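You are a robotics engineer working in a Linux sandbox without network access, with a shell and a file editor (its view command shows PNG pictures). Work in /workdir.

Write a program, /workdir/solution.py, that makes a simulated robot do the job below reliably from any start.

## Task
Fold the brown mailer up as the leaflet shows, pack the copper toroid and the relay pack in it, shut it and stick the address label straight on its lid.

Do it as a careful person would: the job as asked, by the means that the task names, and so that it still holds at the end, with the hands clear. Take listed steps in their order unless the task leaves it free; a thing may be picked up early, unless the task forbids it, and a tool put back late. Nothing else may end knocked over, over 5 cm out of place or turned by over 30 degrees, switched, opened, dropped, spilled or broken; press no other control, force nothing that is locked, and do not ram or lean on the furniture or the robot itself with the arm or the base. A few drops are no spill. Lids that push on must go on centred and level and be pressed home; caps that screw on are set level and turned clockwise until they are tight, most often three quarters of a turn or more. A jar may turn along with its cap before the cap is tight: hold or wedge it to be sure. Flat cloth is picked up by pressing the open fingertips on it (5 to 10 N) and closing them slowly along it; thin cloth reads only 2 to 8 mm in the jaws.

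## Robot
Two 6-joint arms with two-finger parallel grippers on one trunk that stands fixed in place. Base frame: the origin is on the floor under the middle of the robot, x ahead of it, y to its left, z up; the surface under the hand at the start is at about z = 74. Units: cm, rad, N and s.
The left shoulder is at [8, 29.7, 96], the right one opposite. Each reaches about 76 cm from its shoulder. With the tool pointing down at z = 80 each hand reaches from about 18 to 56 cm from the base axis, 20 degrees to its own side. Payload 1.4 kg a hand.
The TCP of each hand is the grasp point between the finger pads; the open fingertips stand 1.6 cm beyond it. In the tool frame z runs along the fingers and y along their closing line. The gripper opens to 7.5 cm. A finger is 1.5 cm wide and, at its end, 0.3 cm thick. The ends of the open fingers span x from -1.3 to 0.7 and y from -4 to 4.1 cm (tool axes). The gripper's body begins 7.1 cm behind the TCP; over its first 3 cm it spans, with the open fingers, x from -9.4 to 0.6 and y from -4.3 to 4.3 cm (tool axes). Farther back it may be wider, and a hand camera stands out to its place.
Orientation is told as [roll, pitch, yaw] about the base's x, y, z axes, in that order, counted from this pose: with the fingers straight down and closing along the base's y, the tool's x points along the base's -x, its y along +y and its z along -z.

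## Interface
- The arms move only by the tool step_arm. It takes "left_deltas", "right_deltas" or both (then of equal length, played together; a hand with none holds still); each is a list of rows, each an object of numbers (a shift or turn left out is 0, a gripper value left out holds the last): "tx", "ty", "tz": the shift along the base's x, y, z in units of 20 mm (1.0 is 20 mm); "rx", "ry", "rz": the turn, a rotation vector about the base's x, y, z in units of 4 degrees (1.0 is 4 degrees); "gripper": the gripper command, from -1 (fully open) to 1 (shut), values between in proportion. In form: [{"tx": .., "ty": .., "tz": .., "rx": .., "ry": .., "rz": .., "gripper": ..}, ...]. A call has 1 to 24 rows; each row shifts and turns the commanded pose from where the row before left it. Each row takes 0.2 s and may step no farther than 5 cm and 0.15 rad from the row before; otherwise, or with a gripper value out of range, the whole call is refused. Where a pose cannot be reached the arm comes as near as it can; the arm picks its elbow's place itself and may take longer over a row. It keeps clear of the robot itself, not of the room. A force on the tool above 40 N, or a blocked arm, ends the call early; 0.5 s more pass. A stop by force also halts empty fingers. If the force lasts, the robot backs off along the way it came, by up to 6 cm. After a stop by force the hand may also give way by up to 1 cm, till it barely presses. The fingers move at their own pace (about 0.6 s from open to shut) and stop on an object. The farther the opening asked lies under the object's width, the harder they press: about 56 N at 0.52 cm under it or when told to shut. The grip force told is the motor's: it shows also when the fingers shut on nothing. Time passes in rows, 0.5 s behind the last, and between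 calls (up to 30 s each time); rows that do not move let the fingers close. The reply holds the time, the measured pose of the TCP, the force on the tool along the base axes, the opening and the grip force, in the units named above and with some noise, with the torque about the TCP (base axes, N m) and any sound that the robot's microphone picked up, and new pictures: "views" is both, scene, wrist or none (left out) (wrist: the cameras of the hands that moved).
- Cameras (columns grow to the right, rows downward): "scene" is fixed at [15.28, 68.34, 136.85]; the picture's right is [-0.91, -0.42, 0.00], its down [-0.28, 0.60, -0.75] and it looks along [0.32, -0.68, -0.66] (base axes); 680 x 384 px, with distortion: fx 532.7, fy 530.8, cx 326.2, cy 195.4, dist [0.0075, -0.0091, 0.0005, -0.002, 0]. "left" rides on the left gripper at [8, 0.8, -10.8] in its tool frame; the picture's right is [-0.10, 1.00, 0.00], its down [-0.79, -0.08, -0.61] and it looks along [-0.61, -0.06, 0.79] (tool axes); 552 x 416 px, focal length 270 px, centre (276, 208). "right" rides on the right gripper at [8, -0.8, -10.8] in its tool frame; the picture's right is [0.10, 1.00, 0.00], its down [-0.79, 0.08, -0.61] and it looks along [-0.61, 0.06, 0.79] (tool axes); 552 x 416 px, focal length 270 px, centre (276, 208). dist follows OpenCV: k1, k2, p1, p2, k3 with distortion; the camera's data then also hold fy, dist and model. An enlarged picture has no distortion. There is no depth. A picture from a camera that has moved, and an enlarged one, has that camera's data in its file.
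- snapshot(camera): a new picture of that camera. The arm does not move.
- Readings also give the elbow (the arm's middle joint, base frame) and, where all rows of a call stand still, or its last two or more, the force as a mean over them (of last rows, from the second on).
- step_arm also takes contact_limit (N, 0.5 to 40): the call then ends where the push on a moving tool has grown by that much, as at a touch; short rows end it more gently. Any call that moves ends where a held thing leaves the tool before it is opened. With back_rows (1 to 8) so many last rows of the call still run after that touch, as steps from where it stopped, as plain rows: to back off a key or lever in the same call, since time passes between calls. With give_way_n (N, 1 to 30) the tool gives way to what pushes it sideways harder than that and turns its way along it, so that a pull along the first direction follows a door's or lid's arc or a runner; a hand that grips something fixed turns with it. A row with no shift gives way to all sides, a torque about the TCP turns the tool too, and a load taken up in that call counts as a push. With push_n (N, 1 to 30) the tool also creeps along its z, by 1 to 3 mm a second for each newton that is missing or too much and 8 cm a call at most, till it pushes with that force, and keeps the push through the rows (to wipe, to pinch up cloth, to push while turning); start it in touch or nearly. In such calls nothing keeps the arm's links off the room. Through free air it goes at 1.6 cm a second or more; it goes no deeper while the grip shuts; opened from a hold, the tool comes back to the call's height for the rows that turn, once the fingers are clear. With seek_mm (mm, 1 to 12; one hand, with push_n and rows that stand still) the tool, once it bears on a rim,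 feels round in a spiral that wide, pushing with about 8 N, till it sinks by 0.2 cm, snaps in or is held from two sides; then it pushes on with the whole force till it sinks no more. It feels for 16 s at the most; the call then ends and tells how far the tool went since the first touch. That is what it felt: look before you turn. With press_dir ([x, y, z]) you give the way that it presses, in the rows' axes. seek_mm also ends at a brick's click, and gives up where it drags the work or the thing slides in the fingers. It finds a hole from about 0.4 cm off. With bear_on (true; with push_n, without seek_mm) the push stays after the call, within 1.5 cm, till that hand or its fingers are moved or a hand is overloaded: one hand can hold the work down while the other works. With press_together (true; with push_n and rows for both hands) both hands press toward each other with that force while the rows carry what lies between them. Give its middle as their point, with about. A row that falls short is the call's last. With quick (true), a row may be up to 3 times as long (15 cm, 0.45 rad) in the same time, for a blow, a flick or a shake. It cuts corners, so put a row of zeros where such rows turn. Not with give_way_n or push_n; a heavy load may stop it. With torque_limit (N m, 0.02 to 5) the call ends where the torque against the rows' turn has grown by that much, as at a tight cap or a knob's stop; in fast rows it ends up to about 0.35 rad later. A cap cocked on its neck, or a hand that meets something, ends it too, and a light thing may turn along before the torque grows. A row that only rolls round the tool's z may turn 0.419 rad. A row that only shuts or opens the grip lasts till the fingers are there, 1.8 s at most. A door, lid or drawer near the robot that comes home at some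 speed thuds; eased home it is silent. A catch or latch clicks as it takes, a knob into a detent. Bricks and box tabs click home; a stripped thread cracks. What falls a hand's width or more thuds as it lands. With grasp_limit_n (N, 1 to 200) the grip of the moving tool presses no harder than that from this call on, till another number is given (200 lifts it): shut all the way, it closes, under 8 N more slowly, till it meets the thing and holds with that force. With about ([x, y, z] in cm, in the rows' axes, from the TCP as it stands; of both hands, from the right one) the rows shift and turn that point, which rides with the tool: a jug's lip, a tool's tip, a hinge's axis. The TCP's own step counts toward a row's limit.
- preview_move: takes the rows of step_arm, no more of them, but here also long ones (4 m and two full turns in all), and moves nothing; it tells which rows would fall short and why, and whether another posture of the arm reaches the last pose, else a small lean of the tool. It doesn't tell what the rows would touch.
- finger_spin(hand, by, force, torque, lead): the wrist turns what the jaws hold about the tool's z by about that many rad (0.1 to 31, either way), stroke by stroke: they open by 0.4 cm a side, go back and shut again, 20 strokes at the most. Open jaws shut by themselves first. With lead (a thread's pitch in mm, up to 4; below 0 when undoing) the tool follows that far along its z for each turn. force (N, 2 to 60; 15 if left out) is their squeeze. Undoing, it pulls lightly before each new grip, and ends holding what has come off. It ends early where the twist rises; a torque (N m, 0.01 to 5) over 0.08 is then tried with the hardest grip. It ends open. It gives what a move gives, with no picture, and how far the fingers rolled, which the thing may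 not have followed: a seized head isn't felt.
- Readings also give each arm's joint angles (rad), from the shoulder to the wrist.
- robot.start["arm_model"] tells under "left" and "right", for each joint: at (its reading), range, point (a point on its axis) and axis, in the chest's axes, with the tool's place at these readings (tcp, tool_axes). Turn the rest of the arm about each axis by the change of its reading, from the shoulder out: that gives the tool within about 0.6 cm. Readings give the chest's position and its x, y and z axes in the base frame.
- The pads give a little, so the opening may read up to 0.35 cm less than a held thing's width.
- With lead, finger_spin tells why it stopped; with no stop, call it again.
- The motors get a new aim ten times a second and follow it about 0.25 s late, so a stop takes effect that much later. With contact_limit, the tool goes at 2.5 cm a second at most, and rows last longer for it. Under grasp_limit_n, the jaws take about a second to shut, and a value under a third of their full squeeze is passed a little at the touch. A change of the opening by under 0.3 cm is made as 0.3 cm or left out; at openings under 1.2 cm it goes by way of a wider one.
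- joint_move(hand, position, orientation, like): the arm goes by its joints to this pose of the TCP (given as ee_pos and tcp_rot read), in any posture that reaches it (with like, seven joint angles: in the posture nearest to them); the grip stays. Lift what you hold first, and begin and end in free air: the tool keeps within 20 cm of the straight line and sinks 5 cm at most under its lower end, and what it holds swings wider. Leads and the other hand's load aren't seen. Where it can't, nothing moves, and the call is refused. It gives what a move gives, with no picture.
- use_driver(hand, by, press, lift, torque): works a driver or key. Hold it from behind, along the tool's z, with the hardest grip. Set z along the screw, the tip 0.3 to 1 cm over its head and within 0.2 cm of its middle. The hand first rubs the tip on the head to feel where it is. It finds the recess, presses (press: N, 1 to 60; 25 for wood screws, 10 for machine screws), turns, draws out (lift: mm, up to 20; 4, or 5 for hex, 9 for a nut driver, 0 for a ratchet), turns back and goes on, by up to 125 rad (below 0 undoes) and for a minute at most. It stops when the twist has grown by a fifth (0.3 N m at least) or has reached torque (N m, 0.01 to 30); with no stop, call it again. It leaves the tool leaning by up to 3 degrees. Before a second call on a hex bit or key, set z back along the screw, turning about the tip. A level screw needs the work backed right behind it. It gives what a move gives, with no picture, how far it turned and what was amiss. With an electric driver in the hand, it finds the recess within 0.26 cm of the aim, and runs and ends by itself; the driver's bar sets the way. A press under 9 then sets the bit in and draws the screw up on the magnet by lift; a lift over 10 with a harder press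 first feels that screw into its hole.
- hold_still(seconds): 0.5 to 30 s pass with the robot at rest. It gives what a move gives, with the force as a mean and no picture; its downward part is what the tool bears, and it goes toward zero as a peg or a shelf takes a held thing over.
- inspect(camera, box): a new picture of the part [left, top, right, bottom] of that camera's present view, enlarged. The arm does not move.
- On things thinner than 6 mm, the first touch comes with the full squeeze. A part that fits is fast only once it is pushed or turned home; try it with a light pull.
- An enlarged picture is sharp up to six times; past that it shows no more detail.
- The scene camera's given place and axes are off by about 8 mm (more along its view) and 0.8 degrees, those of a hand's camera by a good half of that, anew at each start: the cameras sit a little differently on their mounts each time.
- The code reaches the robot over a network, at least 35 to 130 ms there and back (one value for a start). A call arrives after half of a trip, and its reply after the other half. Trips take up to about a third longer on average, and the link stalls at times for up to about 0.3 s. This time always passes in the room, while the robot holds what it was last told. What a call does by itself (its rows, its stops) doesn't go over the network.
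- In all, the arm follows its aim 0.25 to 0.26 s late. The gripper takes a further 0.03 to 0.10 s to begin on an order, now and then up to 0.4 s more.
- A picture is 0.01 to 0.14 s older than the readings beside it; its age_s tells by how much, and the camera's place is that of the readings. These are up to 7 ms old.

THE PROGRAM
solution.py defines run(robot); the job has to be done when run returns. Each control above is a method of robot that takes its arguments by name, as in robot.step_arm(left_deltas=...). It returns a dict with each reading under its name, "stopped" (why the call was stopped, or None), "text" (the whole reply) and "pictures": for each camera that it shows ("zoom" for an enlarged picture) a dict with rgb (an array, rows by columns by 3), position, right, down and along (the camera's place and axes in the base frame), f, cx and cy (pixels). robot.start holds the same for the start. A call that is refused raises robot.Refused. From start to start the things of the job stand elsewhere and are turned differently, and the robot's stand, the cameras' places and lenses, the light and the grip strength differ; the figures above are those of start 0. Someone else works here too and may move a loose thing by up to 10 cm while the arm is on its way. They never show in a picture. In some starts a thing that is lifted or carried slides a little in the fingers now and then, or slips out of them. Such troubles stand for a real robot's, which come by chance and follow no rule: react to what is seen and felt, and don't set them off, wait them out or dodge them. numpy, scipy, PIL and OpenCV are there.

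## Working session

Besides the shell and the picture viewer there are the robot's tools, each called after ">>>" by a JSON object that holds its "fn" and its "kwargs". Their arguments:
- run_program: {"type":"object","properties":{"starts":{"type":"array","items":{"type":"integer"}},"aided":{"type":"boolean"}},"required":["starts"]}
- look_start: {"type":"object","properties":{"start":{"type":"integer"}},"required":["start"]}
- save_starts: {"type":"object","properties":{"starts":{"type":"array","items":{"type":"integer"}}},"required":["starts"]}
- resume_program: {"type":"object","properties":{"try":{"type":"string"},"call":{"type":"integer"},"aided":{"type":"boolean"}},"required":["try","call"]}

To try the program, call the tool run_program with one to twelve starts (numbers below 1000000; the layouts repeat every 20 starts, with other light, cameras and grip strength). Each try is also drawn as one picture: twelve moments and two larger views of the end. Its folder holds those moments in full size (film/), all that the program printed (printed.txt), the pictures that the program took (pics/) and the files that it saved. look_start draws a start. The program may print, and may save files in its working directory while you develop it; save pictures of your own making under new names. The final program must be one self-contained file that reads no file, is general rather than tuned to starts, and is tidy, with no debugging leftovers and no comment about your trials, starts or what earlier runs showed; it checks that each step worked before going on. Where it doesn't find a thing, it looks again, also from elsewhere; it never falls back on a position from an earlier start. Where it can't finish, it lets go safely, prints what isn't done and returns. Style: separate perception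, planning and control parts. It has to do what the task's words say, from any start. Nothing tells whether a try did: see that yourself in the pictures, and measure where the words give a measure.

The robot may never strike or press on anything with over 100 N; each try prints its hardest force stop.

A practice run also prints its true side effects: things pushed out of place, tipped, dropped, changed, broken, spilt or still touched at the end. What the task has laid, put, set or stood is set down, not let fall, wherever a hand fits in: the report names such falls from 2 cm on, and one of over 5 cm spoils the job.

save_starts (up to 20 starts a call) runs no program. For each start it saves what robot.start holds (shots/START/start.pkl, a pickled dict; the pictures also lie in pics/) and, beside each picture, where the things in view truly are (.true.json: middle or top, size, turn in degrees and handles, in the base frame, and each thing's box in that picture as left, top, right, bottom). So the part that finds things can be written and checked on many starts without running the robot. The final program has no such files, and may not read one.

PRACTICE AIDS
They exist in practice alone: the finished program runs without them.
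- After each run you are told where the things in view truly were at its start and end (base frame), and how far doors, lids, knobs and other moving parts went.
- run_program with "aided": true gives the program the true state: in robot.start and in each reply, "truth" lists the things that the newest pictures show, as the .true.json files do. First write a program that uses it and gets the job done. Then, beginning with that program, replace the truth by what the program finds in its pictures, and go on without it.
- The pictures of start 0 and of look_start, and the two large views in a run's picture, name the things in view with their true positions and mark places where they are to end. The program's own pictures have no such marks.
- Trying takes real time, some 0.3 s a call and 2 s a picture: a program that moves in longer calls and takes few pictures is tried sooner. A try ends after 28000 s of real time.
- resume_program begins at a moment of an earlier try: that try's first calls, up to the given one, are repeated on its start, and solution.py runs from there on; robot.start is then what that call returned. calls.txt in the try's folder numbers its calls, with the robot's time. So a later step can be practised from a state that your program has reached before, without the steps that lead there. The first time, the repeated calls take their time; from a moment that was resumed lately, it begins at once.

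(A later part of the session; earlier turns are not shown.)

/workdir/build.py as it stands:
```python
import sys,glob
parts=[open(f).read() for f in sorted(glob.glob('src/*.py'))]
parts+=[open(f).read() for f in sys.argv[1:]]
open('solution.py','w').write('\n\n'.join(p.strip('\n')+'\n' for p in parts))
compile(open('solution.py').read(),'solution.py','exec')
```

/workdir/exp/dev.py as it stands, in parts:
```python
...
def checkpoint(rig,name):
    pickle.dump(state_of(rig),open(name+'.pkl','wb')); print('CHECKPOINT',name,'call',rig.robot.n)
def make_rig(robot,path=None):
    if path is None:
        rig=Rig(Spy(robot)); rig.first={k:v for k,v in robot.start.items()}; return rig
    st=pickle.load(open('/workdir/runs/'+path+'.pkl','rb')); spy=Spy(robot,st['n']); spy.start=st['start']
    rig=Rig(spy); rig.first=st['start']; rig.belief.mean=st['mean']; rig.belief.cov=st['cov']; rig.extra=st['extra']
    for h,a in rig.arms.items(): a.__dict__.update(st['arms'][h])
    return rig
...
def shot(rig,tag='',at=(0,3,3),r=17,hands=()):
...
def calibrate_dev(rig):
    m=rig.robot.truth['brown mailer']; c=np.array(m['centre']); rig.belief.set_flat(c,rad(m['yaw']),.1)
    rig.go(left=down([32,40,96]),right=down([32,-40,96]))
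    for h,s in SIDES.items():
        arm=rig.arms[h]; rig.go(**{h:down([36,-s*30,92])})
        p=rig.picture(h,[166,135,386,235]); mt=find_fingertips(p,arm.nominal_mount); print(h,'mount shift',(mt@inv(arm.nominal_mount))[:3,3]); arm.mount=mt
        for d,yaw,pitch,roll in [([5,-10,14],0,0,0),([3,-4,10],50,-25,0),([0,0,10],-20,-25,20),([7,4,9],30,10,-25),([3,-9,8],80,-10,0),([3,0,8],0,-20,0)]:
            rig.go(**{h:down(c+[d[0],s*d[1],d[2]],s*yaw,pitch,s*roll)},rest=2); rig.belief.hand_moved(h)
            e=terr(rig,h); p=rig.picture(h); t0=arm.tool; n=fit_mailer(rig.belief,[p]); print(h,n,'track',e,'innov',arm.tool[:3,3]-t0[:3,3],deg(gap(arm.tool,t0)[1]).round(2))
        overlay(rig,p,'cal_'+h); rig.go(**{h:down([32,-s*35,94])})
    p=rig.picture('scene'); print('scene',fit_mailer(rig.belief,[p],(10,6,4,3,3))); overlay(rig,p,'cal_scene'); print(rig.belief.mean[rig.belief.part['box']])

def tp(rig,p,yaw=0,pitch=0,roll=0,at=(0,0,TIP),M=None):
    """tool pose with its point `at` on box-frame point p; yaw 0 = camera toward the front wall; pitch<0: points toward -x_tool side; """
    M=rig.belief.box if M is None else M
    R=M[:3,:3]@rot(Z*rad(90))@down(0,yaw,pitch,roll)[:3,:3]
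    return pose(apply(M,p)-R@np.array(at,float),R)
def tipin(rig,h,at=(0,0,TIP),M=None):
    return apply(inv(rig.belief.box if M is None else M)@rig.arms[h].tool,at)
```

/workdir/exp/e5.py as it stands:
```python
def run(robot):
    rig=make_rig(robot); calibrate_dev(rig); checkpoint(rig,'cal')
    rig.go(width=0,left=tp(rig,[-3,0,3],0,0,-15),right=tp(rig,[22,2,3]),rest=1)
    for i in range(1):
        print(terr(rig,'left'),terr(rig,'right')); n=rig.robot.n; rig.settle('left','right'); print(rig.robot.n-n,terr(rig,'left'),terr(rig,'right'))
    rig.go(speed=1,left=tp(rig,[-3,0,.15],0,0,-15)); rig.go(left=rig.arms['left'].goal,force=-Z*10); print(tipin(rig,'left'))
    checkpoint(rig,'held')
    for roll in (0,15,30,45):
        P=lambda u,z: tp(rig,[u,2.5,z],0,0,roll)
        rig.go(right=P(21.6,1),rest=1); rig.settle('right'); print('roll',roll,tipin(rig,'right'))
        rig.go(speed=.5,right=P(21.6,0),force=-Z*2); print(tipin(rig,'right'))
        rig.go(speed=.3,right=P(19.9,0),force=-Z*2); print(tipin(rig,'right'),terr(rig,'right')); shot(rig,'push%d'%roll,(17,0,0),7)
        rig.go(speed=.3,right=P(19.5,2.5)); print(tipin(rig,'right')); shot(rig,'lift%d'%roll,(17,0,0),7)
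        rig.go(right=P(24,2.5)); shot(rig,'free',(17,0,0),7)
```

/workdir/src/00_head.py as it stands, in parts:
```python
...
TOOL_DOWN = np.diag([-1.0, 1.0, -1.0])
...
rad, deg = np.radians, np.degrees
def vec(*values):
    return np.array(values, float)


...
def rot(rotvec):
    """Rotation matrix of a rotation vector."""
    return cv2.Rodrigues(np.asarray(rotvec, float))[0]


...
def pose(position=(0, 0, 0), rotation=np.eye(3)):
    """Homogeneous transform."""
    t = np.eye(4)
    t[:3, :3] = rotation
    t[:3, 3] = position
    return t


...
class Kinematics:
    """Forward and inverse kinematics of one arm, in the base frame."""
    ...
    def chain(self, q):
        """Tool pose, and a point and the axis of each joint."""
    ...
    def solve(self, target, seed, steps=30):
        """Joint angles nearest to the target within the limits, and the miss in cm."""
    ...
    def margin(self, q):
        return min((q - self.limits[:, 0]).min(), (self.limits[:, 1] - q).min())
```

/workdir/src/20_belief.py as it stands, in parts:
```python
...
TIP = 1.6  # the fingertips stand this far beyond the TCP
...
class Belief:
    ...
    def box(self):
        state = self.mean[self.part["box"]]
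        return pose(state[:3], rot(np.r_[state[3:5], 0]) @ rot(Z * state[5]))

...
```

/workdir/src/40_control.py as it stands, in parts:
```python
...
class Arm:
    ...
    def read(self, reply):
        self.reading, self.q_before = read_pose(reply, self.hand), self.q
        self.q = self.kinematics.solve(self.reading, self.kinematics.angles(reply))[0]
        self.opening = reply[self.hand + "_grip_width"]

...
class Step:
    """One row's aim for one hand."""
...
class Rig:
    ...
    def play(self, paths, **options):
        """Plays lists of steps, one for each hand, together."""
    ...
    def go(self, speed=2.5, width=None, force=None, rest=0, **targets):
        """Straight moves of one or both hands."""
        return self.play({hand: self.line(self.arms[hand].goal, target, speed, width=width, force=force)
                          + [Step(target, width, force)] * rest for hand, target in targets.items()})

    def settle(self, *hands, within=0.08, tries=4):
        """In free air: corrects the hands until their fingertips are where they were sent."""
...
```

```bash
cd /workdir; cat > reach.py <<'E'
import pickle
for f in ['src/00_head.py']: exec(open(f).read())
st=pickle.load(open('shots/0/start.pkl','rb')); K=Kinematics(st,'right')
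print(np.round(K.chain(vec(0,0,1.57,1.57,1.57,0))[1],1))
# radial range of the fingertip, camera toward the shoulder; tilt>0: points away from the shoulder
for z in (74,80,86,92):
    s='z=%d '%z
    for tilt in (-45,-30,-15,0,15,30,45,60,80):
        R=rot(Y*rad(-tilt))@TOOL_DOWN; ok=[]; q=vec(0,.5,1.5,1,1.57,0)
        for r in range(4,75,1):
            q2,m=K.solve(pose(vec(6+r,-30,z)-R[:,2]*1.6,R),q)
            if m<.05 and K.margin(q2)>.05: ok.append(r); q=q2
        s+=' %d:%s'%(tilt,'%d-%d'%(ok[0],ok[-1]) if ok else '-')
    print(s)
E
python3 reach.py
sed -i 's/(\[7,4,9\],30,10,-25)/([0,-4,9],30,0,-25)/' exp/dev.py; python3 build.py exp/dev.py exp/e5.py
```

```text
[[  6.  -30.   91.9]
 [  8.  -30.   96. ]
 [  8.  -30.  122.4]
 [ 32.5 -30.  128.4]
 [ 36.5 -30.  121. ]
 [ 32.5 -30.  117.5]]
z=74  -45:4-26 -30:4-34 -15:4-42 0:7-49 15:14-55 30:21-62 45:27-68 60:36-73 80:54-74
z=80  -45:4-23 -30:4-31 -15:4-40 0:4-48 15:4-55 30:17-62 45:26-68 60:32-73 80:50-74
z=86  -45:4-18 -30:4-27 -15:4-36 0:4-46 15:4-53 30:7-60 45:15-67 60:30-73 80:42-74
z=92  -45:4-6 -30:4-17 -15:4-30 0:4-42 15:4-51 30:5-58 45:12-65 60:19-72 80:36-74
```

>>> {"fn": "run_program", "kwargs": {"starts": [14], "aided": true}}

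```text
start 14: the program ran to its end; ended at 112 s after 85 calls; force stops 0; side effects: order is still touched; picture: runs/011_start14/film.png
truly, at the start (base frame, cm): brown mailer middle [38.2, 2.4, 74.1], turned -85.0 degrees; copper toroid middle [48.5, 26.3, 74.8], turned 20.0 degrees; brown mailer inside top [38.6, 2.4, 74.3], turned -85.0 degrees; relay pack middle [32.5, 27.2, 74.8], turned -124.0 degrees; address label middle [57.9, -29.0, 81.6], turned -109.0 degrees; brown mailer left wall top middle [36.9, 17.1, 74.1], turned to -0.0 degrees (shut 90.0, open 0.0); brown mailer left inner wall middle [36.7, 20.1, 74.1], turned to -0.0 degrees (shut 90.0, open 0.0); brown mailer left outer wall middle [37.2, 14.0, 74.1], turned to -0.0 degrees (shut 90.0, open 0.0); brown mailer right front ear middle [32.0, -8.7, 74.1], turned to -0.0 degrees (shut 90.0, open 0.0); brown mailer left front ear middle [30.2, 12.1, 74.1], turned to -0.0 degrees (shut 90.0, open 0.0); brown mailer front wall middle [31.0, 1.7, 74.1], turned to 0.0 degrees (shut 90.0, open 0.0); brown mailer left back ear middle [44.5, 13.4, 74.1], turned to 0.0 degrees (shut 90.0, open 0.0); brown mailer right outer wall middle [39.3, -9.2, 74.1], turned to -0.0 degrees (shut 90.0, open 0.0); brown mailer right wall top middle [39.5, -12.4, 74.1], turned to -0.0 degrees (shut 90.0, open 0.0); brown mailer right inner wall middle [39.8, -15.4, 74.1], turned to -0.0 degrees (shut 90.0, open 0.0); brown mailer left lid wing middle [51.8, 13.3, 74.1], turned to 0.0 degrees (shut 90.0, open 0.0)
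truly, at the end (base frame, cm): brown mailer middle [38.2, 2.4, 74.1], turned -85.0 degrees; copper toroid middle [48.5, 26.3, 74.8], turned 20.0 degrees; brown mailer inside top [38.6, 2.4, 74.3], turned -85.0 degrees; relay pack middle [32.5, 27.2, 74.8], turned -124.0 degrees; address label middle [57.9, -29.0, 81.6], turned -109.0 degrees; brown mailer back wall middle [45.6, 3.0, 74.1], turned to 0.0 degrees (shut 90.0, open 0.0); brown mailer left outer wall middle [37.2, 14.0, 74.1], turned to 0.0 degrees (shut 90.0, open 0.0); brown mailer front wall middle [30.9, 1.7, 74.1], turned to 0.0 degrees (shut 90.0, open 0.0); brown mailer right inner wall middle [39.8, -15.4, 74.3], turned to 0.8 degrees (shut 90.0, open 0.0); brown mailer left back ear middle [44.5, 13.4, 74.2], turned to 0.0 degrees (shut 90.0, open 0.0); brown mailer left front ear middle [30.2, 12.1, 74.2], turned to 0.0 degrees (shut 90.0, open 0.0); brown mailer left wall top middle [36.9, 17.1, 74.2], turned to -0.0 degrees (shut 90.0, open 0.0); brown mailer right wall top middle [39.5, -12.4, 74.2], turned to 0.7 degrees (shut 90.0, open 0.0); brown mailer right outer wall middle [39.3, -9.2, 74.2], turned to 0.2 degrees (shut 90.0, open 0.0); brown mailer left inner wall middle [36.7, 20.1, 74.2], turned to -0.0 degrees (shut 90.0, open 0.0); brown mailer lid middle [52.7, 3.6, 74.2], turned to -0.0 degrees (shut 90.0, open 0.0)
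truly, parts that move: brown mailer left wall top turns from 90 (shut) to 0 (open) degrees: -0 at the start, -0 to -0 on the way, -0 at the end; brown mailer left inner wall turns from 90 (shut) to 0 (open) degrees: -0 at the start, -0 to -0 on the way, -0 at the end; brown mailer left outer wall turns from 90 (shut) to 0 (open) degrees: -0 at the start, -0 to -0 on the way, 0 at the end; brown mailer right front ear turns from 90 (shut) to 0 (open) degrees: -0 at the start, -0 to -0 on the way, 0 at the end; brown mailer left front ear turns from 90 (shut) to 0 (open) degrees: -0 at the start, -0 to -0 on the way, 0 at the end; brown mailer front wall turns from 90 (shut) to 0 (open) degrees: 0 at the start, 0 to 0 on the way, 0 at the end; brown mailer left back ear turns from 90 (shut) to 0 (open) degrees: 0 at the start, 0 to 0 on the way, 0 at the end; brown mailer right outer wall turns from 90 (shut) to 0 (open) degrees: -0 at the start, -0 to 4.9 on the way, 0.2 at the end
left mount shift [-0.42 -0.16 -0.19]
left 160 track [-0.29 -0.35  0.07 -0.69  0.01 -0.29] innov [-0.16  0.3   0.17] 1.9
left 197 track [-0.18  0.11 -0.58  0.62  0.82  0.37] innov [-0.14  0.6  -0.45] 0.37
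left 172 track [-0.19  0.29 -0.53  0.76  1.1   0.12] innov [-0.08  0.21 -0.14] 0.39
left 145 track [-0.   -0.14  0.1  -0.57  0.28  0.17] innov [-0.01  0.03 -0.17] 0.23
left 227 track [-0.05  0.09 -0.53  0.5   0.7  -0.05] innov [-0.11 -0.23  0.02] 0.42
left 144 track [ 0.03  0.05  0.14 -0.08 -0.07 -0.42] innov [-0.07  0.06 -0.05] 0.15
right mount shift [-0.13 -0.19  0.2 ]
right 151 track [-0.19  0.3   0.05  0.51  0.12  0.29] innov [-0.15 -0.08  0.16] 3.21
right 214 track [-0.26 -0.32 -0.77 -0.87  1.03 -0.61] innov [ 0.14 -0.48 -0.46] 0.87
right 175 track [-0.26 -0.28 -0.62 -0.72  1.16  0.27] innov [ 0.07 -0.18 -0.05] 0.42
right 142 track [ 0.01  0.03  0.13  0.85 -0.22 -0.49] innov [ 0.03  0.15 -0.08] 0.4
right 223 track [-0.32 -0.37 -0.64 -1.02  0.88 -0.53] innov [-0.1   0.3   0.03] 0.39
right 156 track [-0.02 -0.01  0.24  0.39 -0.26  0.2 ] innov [ 0.01 -0.05 -0.03] 0.1
scene 254
[38.15  2.38 74.   -0.    0.   -1.48]
CHECKPOINT cal call 32
[-0.12  0.27  0.01  0.48  0.09 -0.32] [-0.22 -0.03  0.1  -0.31  0.33  0.05]
4 [ 0.04  0.02  0.02 -0.03  0.15  0.01] [ 0.08  0.07  0.06  0.06 -0.16  0.06]
[-3.08 -0.06  0.21]
CHECKPOINT held call 39
roll 0 [21.62  2.46  0.89]
[21.63  2.45  0.11]
[20.79  2.4   0.14] [-0.03 -0.86  0.14 -1.42 -0.18  0.28]
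1 push0 [38.2, 2.4, 74.1] -85.0 0 
[20.59  2.34  1.81]
2 lift0 [38.2, 2.4, 74.1] -85.0 0 riw=3 row=4 rwt=3
3 free [38.2, 2.4, 74.1] -85.0 0 riw=0 rwt=0
roll 15 [21.64  2.35  0.85]
[21.66  2.51  0.14]
[21.52  2.48  0.15] [ 0.11 -1.56  0.17 -2.01 -0.08 -0.23]
4 push15 [38.2, 2.4, 74.1] -85.0 0 riw=0 rwt=0
[20.67  2.3   1.56]
5 lift15 [38.2, 2.4, 74.1] -85.0 0 riw=2 row=4 rwt=2
6 free [38.2, 2.4, 74.1] -85.0 0 riw=1 rwt=0
roll 30 [21.59  2.45  1.01]
[21.65  2.26  0.18]
[21.17  2.44  0.21] [ 0.05 -1.25  0.23 -0.79  0.56 -0.63]
7 push30 [38.2, 2.4, 74.1] -85.0 0 riw=1 rwt=0
[20.65  2.35  1.76]
8 lift30 [38.2, 2.4, 74.1] -85.0 0 riw=3 row=4 rwt=3
9 free [38.2, 2.4, 74.1] -85.0 0 riw=0 rwt=0
roll 45 [21.75  2.56  1.05]
[21.85  2.34  0.18]
[21.33  2.51  0.21] [ 0.12 -1.41  0.23 -0.65  0.35 -1.33]
10 push45 [38.2, 2.4, 74.1] -85.0 0 riw=0 rwt=0
[19.69  2.49  2.  ]
11 lift45 [38.2, 2.4, 74.1] -85.0 0 riw=0 rwt=0
12 free [38.2, 2.4, 74.1] -85.0 0 riw=0 rwt=0
```

```bash
cd /workdir
cat > exp/e6.py <<'E'
def run(robot):
    rig=make_rig(robot,'011_start14/cal')
    rig.go(width=0,left=tp(rig,[-6,3.5,3],0,0,-15),right=tp(rig,[4,-11,3],90,-20,0),rest=1); rig.settle('left','right')
    rig.go(speed=1,left=tp(rig,[-6,3.5,.15],0,0,-15)); rig.go(left=rig.arms['left'].goal,force=-Z*10)
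    def P(th,r,lag=.3):
        a=rad(th); return tp(rig,[4,-4.55-r*np.cos(a)-lag*np.sin(a),r*np.sin(a)-0*lag],90,-20,0,at=(.5,0,TIP))
    rig.go(speed=.6,right=P(0,6.2)); rig.go(speed=.4,right=P(0,5),force=-Z*1); print(tipin(rig,'right'))
    rig.play({'right':[Step(P(t,5-.7*t/50)) for t in range(4,50,4)]}); print(tipin(rig,'right')); shot(rig,'up',(0,-4,3),9,['right'])
    checkpoint(rig,'f45'); lo=48
    for hi in (70,90,110,130,150):
        rig.play({'right':[Step(P(t,4.3)) for t in range(lo,hi+1,5)]}); shot(rig,'at%d'%hi,(0,-4,3),9)
        lo=max(hi-75,20)
        rig.play({'right':[Step(P(t,4.3 if t>40 else 4.3+(40-t)*.03)) for t in range(hi,lo-1,-7)]}); shot(rig,'back%d'%lo,(0,-4,3),9)
    for i in range(3):
        rig.robot.hold_still(seconds=8); shot(rig,'wait',(0,-4,3),9)
E
python3 build.py exp/dev.py exp/e6.py
```

```text
(no output)
```

>>> {"fn": "resume_program", "kwargs": {"try": "011_start14", "call": 32, "aided": true}}

```text
start 14: the program ran to its end; ended at 133 s after 38 calls; force stops 0; side effects: order is still touched; picture: runs/012_start14/film.png
truly, at the start (base frame, cm): brown mailer middle [38.2, 2.4, 74.1], turned -85.0 degrees; copper toroid middle [48.5, 26.3, 74.8], turned 20.0 degrees; brown mailer inside top [38.6, 2.4, 74.3], turned -85.0 degrees; relay pack middle [32.5, 27.2, 74.8], turned -124.0 degrees; address label middle [57.9, -29.0, 81.6], turned -109.0 degrees; brown mailer left wall top middle [36.9, 17.1, 74.1], turned to -0.0 degrees (shut 90.0, open 0.0); brown mailer left inner wall middle [36.7, 20.1, 74.1], turned to -0.0 degrees (shut 90.0, open 0.0); brown mailer left outer wall middle [37.2, 14.0, 74.1], turned to -0.0 degrees (shut 90.0, open 0.0); brown mailer right front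 ear middle [32.0, -8.7, 74.1], turned to -0.0 degrees (shut 90.0, open 0.0); brown mailer left front ear middle [30.2, 12.1, 74.1], turned to -0.0 degrees (shut 90.0, open 0.0); brown mailer front wall middle [31.0, 1.7, 74.1], turned to 0.0 degrees (shut 90.0, open 0.0); brown mailer left back ear middle [44.5, 13.4, 74.1], turned to 0.0 degrees (shut 90.0, open 0.0); brown mailer right outer wall middle [39.3, -9.2, 74.1], turned to -0.0 degrees (shut 90.0, open 0.0); brown mailer right wall top middle [39.5, -12.4, 74.1], turned to -0.0 degrees (shut 90.0, open 0.0); brown mailer right inner wall middle [39.8, -15.4, 74.1], turned to -0.0 degrees (shut 90.0, open 0.0); brown mailer left lid wing middle [51.8, 13.3, 74.1], turned to 0.0 degrees (shut 90.0, open 0.0)
truly, at the end (base frame, cm): brown mailer middle [38.3, 2.3, 74.1], turned -85.0 degrees; copper toroid middle [48.5, 26.3, 74.8], turned 20.0 degrees; brown mailer inside top [38.7, 2.4, 74.3], turned -85.0 degrees; relay pack middle [32.5, 27.2, 74.8], turned -124.0 degrees; address label middle [57.9, -29.0, 81.6], turned -109.0 degrees; brown mailer left back ear middle [44.5, 13.4, 74.2], turned to 0.1 degrees (shut 90.0, open 0.0); brown mailer left outer wall middle [37.2, 13.9, 74.2], turned to 0.0 degrees (shut 90.0, open 0.0); brown mailer front wall middle [31.0, 1.7, 74.2], turned to 1.1 degrees (shut 90.0, open 0.0); brown mailer back wall middle [45.6, 3.0, 74.1], turned to 0.0 degrees (shut 90.0, open 0.0); brown mailer right front ear middle [32.0, -8.7, 74.2], turned to -0.0 degrees (shut 90.0, open 0.0); brown mailer left wall top middle [36.9, 17.1, 74.2], turned to -0.0 degrees (shut 90.0, open 0.0); brown mailer right outer wall middle [39.3, -9.3, 74.2], turned to 0.0 degrees (shut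 90.0, open 0.0); brown mailer left lid wing middle [51.8, 13.3, 74.2], turned to 0.0 degrees (shut 90.0, open 0.0); brown mailer left front ear middle [30.1, 12.1, 74.2], turned to -0.0 degrees (shut 90.0, open 0.0); brown mailer left inner wall middle [36.6, 20.1, 74.2], turned to -0.0 degrees (shut 90.0, open 0.0); brown mailer lid middle [52.7, 3.7, 74.2], turned to -0.0 degrees (shut 90.0, open 0.0)
truly, parts that move: brown mailer left wall top turns from 90 (shut) to 0 (open) degrees: -0 at the start, -0 to -0 on the way, -0 at the end; brown mailer left inner wall turns from 90 (shut) to 0 (open) degrees: -0 at the start, -0 to -0 on the way, -0 at the end; brown mailer left outer wall turns from 90 (shut) to 0 (open) degrees: -0 at the start, -0 to -0 on the way, 0 at the end; brown mailer right front ear turns from 90 (shut) to 0 (open) degrees: -0 at the start, -0 to -0 on the way, -0 at the end; brown mailer left front ear turns from 90 (shut) to 0 (open) degrees: -0 at the start, -0 to -0 on the way, -0 at the end; brown mailer front wall turns from 90 (shut) to 0 (open) degrees: 0 at the start, 0 to 1.1 on the way, 1.1 at the end; brown mailer left back ear turns from 90 (shut) to 0 (open) degrees: 0 at the start, 0 to 0.1 on the way, 0.1 at the end; brown mailer right outer wall turns from 90 (shut) to 0 (open) degrees: -0 at the start, -0 to -0 on the way, 0 at the end
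[  3.68 -10.64   0.17]
[ 3.44 -8.11  2.96]
1 up [38.3, 2.4, 74.1] -85.0 0 fw=1
CHECKPOINT f45 call 44
2 at70 [38.3, 2.4, 74.1] -85.0 0 fw=1
3 back20 [38.3, 2.4, 74.1] -85.0 0 fw=1
4 at90 [38.3, 2.4, 74.1] -85.0 0 fw=1
5 back20 [38.3, 2.4, 74.1] -85.0 0 fw=1
6 at110 [38.3, 2.4, 74.1] -85.0 0 fw=1
7 back35 [38.3, 2.4, 74.1] -85.0 0 fw=1
8 at130 [38.3, 2.4, 74.1] -85.0 0 fw=1
9 back55 [38.3, 2.3, 74.1] -85.0 0 fw=1
10 at150 [38.3, 2.3, 74.1] -85.0 0 fw=1
11 back75 [38.3, 2.3, 74.1] -85.0 0 fw=1
12 wait [38.3, 2.3, 74.1] -85.0 0 fw=1
13 wait [38.3, 2.3, 74.1] -85.0 0 fw=1
14 wait [38.3, 2.3, 74.1] -85.0 0 fw=1
```

```bash
cd /workdir; cat > exp/e6.py <<'E'
def run(robot):
    rig=make_rig(robot,'011_start14/cal'); M=rig.belief.box[:3,:3]
    rig.go(width=0,left=tp(rig,[-6,3.5,3],0,0,-15),right=tp(rig,[4,-11,3],90,-20,0),rest=1); rig.settle('left','right')
    rig.go(speed=1,left=tp(rig,[-6,3.5,.15],0,0,-15)); rig.go(left=rig.arms['left'].goal,force=-Z*10)
    def P(th,r,lag=.3):
        a=rad(th); return tp(rig,[4,-4.55-r*np.cos(a)-lag,r*np.sin(a)],90,-20,0,at=(.5,0,TIP))
    rig.go(speed=.6,right=P(0,6.0)); print(tipin(rig,'right',(.5,0,TIP)))
    for f in (2,4):
        rig.go(speed=.4,right=P(0,5.65),force=M@[0,f,-1]); print(f,tipin(rig,'right',(.5,0,TIP)),deg(rig.arms['right'].sent-rig.arms['right'].q))
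    rig.play({'right':[Step(P(t,5.65-1.2*max(0,t-15)/35),force=M@[0,4*np.clip((45-t)/25,0,1),0]) for t in range(3,50,3)]}); print(tipin(rig,'right')); shot(rig,'up',(0,-4,3),9,['right'])
    checkpoint(rig,'f45'); lo=48
    if rig.robot.truth['front wall']['now']<20: return
    for hi in (70,90,110,130,150):
        rig.play({'right':[Step(P(t,4.3)) for t in range(lo,hi+1,5)]}); shot(rig,'at%d'%hi,(0,-4,3),9)
        lo=max(hi-75,20)
        rig.play({'right':[Step(P(t,4.3 if t>40 else 4.3+(40-t)*.03)) for t in range(hi,lo-1,-7)]}); shot(rig,'back%d'%lo,(0,-4,3),9)
    for i in range(3):
        rig.robot.hold_still(seconds=8); shot(rig,'wait',(0,-4,3),9)
E
python3 build.py exp/dev.py exp/e6.py
```

```text
(no output)
```

>>> {"fn": "resume_program", "kwargs": {"try": "011_start14", "call": 32, "aided": true}}

```text
start 14: the program ran to its end; ended at 74 s after 13 calls; force stops 0; side effects: order is still touched; picture: runs/013_start14/film.png
truly, at the start (base frame, cm): brown mailer middle [38.2, 2.4, 74.1], turned -85.0 degrees; copper toroid middle [48.5, 26.3, 74.8], turned 20.0 degrees; brown mailer inside top [38.6, 2.4, 74.3], turned -85.0 degrees; relay pack middle [32.5, 27.2, 74.8], turned -124.0 degrees; address label middle [57.9, -29.0, 81.6], turned -109.0 degrees; brown mailer left wall top middle [36.9, 17.1, 74.1], turned to -0.0 degrees (shut 90.0, open 0.0); brown mailer left inner wall middle [36.7, 20.1, 74.1], turned to -0.0 degrees (shut 90.0, open 0.0); brown mailer left outer wall middle [37.2, 14.0, 74.1], turned to -0.0 degrees (shut 90.0, open 0.0); brown mailer right front ear middle [32.0, -8.7, 74.1], turned to -0.0 degrees (shut 90.0, open 0.0); brown mailer left front ear middle [30.2, 12.1, 74.1],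 turned to -0.0 degrees (shut 90.0, open 0.0); brown mailer front wall middle [31.0, 1.7, 74.1], turned to 0.0 degrees (shut 90.0, open 0.0); brown mailer left back ear middle [44.5, 13.4, 74.1], turned to 0.0 degrees (shut 90.0, open 0.0); brown mailer right outer wall middle [39.3, -9.2, 74.1], turned to -0.0 degrees (shut 90.0, open 0.0); brown mailer right wall top middle [39.5, -12.4, 74.1], turned to -0.0 degrees (shut 90.0, open 0.0); brown mailer right inner wall middle [39.8, -15.4, 74.1], turned to -0.0 degrees (shut 90.0, open 0.0); brown mailer left lid wing middle [51.8, 13.3, 74.1], turned to 0.0 degrees (shut 90.0, open 0.0)
truly, at the end (base frame, cm): brown mailer middle [38.4, 2.3, 74.1], turned -84.0 degrees; copper toroid middle [48.5, 26.3, 74.8], turned 20.0 degrees; brown mailer inside top [38.8, 2.3, 74.3], turned -84.0 degrees; relay pack middle [32.5, 27.2, 74.8], turned -124.0 degrees; address label middle [57.9, -29.0, 81.6], turned -109.0 degrees; brown mailer left back ear middle [44.4, 13.5, 74.1], turned to 0.0 degrees (shut 90.0, open 0.0); brown mailer front wall middle [31.2, 1.5, 74.2], turned to 0.0 degrees (shut 90.0, open 0.0); brown mailer left outer wall middle [37.2, 13.9, 74.2], turned to 0.0 degrees (shut 90.0, open 0.0); brown mailer back wall middle [45.8, 3.1, 74.1], turned to 0.0 degrees (shut 90.0, open 0.0); brown mailer right front ear middle [32.4, -8.9, 74.2], turned to 0.0 degrees (shut 90.0, open 0.0); brown mailer left wall top middle [36.8, 17.0, 74.2], turned to -0.0 degrees (shut 90.0, open 0.0); brown mailer left lid wing middle [51.8, 13.5, 74.2], turned to 0.0 degrees (shut 90.0, open 0.0); brown mailer left front ear middle [30.1, 11.9, 74.2], turned to 0.0 degrees (shut 90.0, open 0.0); brown mailer left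 inner wall middle [36.5, 20.0, 74.2], turned to -0.0 degrees (shut 90.0, open 0.0); brown mailer right outer wall middle [39.7, -9.3, 74.2], turned to 0.0 degrees (shut 90.0, open 0.0); brown mailer lid middle [52.9, 3.9, 74.2], turned to -0.0 degrees (shut 90.0, open 0.0)
truly, parts that move: brown mailer left wall top turns from 90 (shut) to 0 (open) degrees: -0 at the start, -0 to -0 on the way, -0 at the end; brown mailer left inner wall turns from 90 (shut) to 0 (open) degrees: -0 at the start, -0 to -0 on the way, -0 at the end; brown mailer left outer wall turns from 90 (shut) to 0 (open) degrees: -0 at the start, -0 to -0 on the way, 0 at the end; brown mailer right front ear turns from 90 (shut) to 0 (open) degrees: -0 at the start, -0 to -0 on the way, 0 at the end; brown mailer left front ear turns from 90 (shut) to 0 (open) degrees: -0 at the start, -0 to -0 on the way, 0 at the end; brown mailer front wall turns from 90 (shut) to 0 (open) degrees: 0 at the start, 0 to 0.1 on the way, 0 at the end; brown mailer left back ear turns from 90 (shut) to 0 (open) degrees: 0 at the start, 0 to 0 on the way, 0 at the end; brown mailer right outer wall turns from 90 (shut) to 0 (open) degrees: -0 at the start, -0 to -0 on the way, 0 at the end
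[  4.34 -10.98   0.24]
2 [  3.97 -10.38   0.27] [-0.48  1.34 -1.49 -0.91  0.52 -0.92]
4 [  4.12 -10.15   0.25] [-0.86  1.04 -1.89 -3.03  1.78 -1.35]
[ 3.52 -7.85  3.62]
1 up [38.4, 2.3, 74.1] -84.0 0 
CHECKPOINT f45 call 45
```

```bash
cd /workdir && ls -la . src exp runs && wc -l src/*.py exp/*.py
```

```text
.:
total 112
drwxr-xr-x  9 agent agent  4096 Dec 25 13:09 .
drwxr-xr-x 22 root  root   4096 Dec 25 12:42 ..
-rw-r--r--  1 agent agent   259 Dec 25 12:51 build.py
-rw-r--r--  1 agent agent  2970 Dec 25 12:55 calfit.py
-rw-r--r--  1 agent agent  2149 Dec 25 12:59 calmodel.py
drwxr-xr-x  2 agent agent  4096 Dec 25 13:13 exp
-rw-r--r--  1 agent agent   909 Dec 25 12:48 geo0.py
-rw-r--r--  1 agent agent  1163 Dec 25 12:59 kp.py
-rw-r--r--  1 agent agent   869 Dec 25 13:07 lay.py
-rw-r--r--  1 agent agent   653 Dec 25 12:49 mont.py
drwxr-xr-x  2 agent agent  4096 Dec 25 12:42 pics
-rw-r--r--  1 agent agent   686 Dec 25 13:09 reach.py
-rw-r--r--  1 agent agent  1197 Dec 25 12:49 rect.py
drwxr-xr-x 14 agent agent  4096 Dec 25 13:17 runs
drwxr-xr-x 22 agent agent  4096 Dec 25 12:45 shots
-rw-r--r--  1 agent agent 34550 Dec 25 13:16 solution.py
drwxr-xr-x  2 agent agent  4096 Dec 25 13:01 src
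drwxr-xr-x  3 agent agent  4096 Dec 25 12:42 start0
drwxr-xr-x  2 agent agent  4096 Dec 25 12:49 v

exp:
total 44
drwxr-xr-x 2 agent agent 4096 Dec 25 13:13 .
drwxr-xr-x 9 agent agent 4096 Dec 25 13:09 ..
-rw-r--r-- 1 agent agent 1447 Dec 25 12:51 base.py
-rw-r--r-- 1 agent agent 4585 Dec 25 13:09 dev.py
-rw-r--r-- 1 agent agent 1467 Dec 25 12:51 e1.py
-rw-r--r-- 1 agent agent 1532 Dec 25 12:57 e2.py
-rw-r--r-- 1 agent agent  586 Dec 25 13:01 e3.py
-rw-r--r-- 1 agent agent  705 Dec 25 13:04 e4.py
-rw-r--r-- 1 agent agent 1046 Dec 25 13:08 e5.py
-rw-r--r-- 1 agent agent 1328 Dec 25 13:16 e6.py

runs:
total 56
drwxr-xr-x 14 agent agent 4096 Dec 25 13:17 .
drwxr-xr-x  9 agent agent 4096 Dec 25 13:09 ..
drwxr-xr-x  4 agent agent 4096 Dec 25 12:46 002_start4
drwxr-xr-x  4 agent agent 4096 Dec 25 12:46 003_start4
drwxr-xr-x  4 agent agent 4096 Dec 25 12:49 004_start4
drwxr-xr-x  4 agent agent 4096 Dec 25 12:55 005_start17
drwxr-xr-x  4 agent agent 4096 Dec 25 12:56 006_start1
drwxr-xr-x  4 agent agent 4096 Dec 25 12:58 007_start1
drwxr-xr-x  4 agent agent 4096 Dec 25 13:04 008_start0
drwxr-xr-x  4 agent agent 4096 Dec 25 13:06 009_start19
drwxr-xr-x  4 agent agent 4096 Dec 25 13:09 010_start14
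drwxr-xr-x  4 agent agent 4096 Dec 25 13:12 011_start14
drwxr-xr-x  4 agent agent 4096 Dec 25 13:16 012_start14
drwxr-xr-x  4 agent agent 4096 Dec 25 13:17 013_start14

src:
total 40
drwxr-xr-x 2 agent agent  4096 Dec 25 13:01 .
drwxr-xr-x 9 agent agent  4096 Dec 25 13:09 ..
-rw-r--r-- 1 agent agent  4029 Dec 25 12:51 00_head.py
-rw-r--r-- 1 agent agent  2616 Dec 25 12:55 10_mailer.py
-rw-r--r-- 1 agent agent 13991 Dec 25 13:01 20_belief.py
-rw-r--r-- 1 agent agent  7991 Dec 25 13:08 40_control.py
  126 src/00_head.py
   53 src/10_mailer.py
  282 src/20_belief.py
  172 src/40_control.py
   32 exp/base.py
   66 exp/dev.py
   27 exp/e1.py
   23 exp/e2.py
   10 exp/e3.py
   14 exp/e4.py
   14 exp/e5.py
   18 exp/e6.py
  837 total
```

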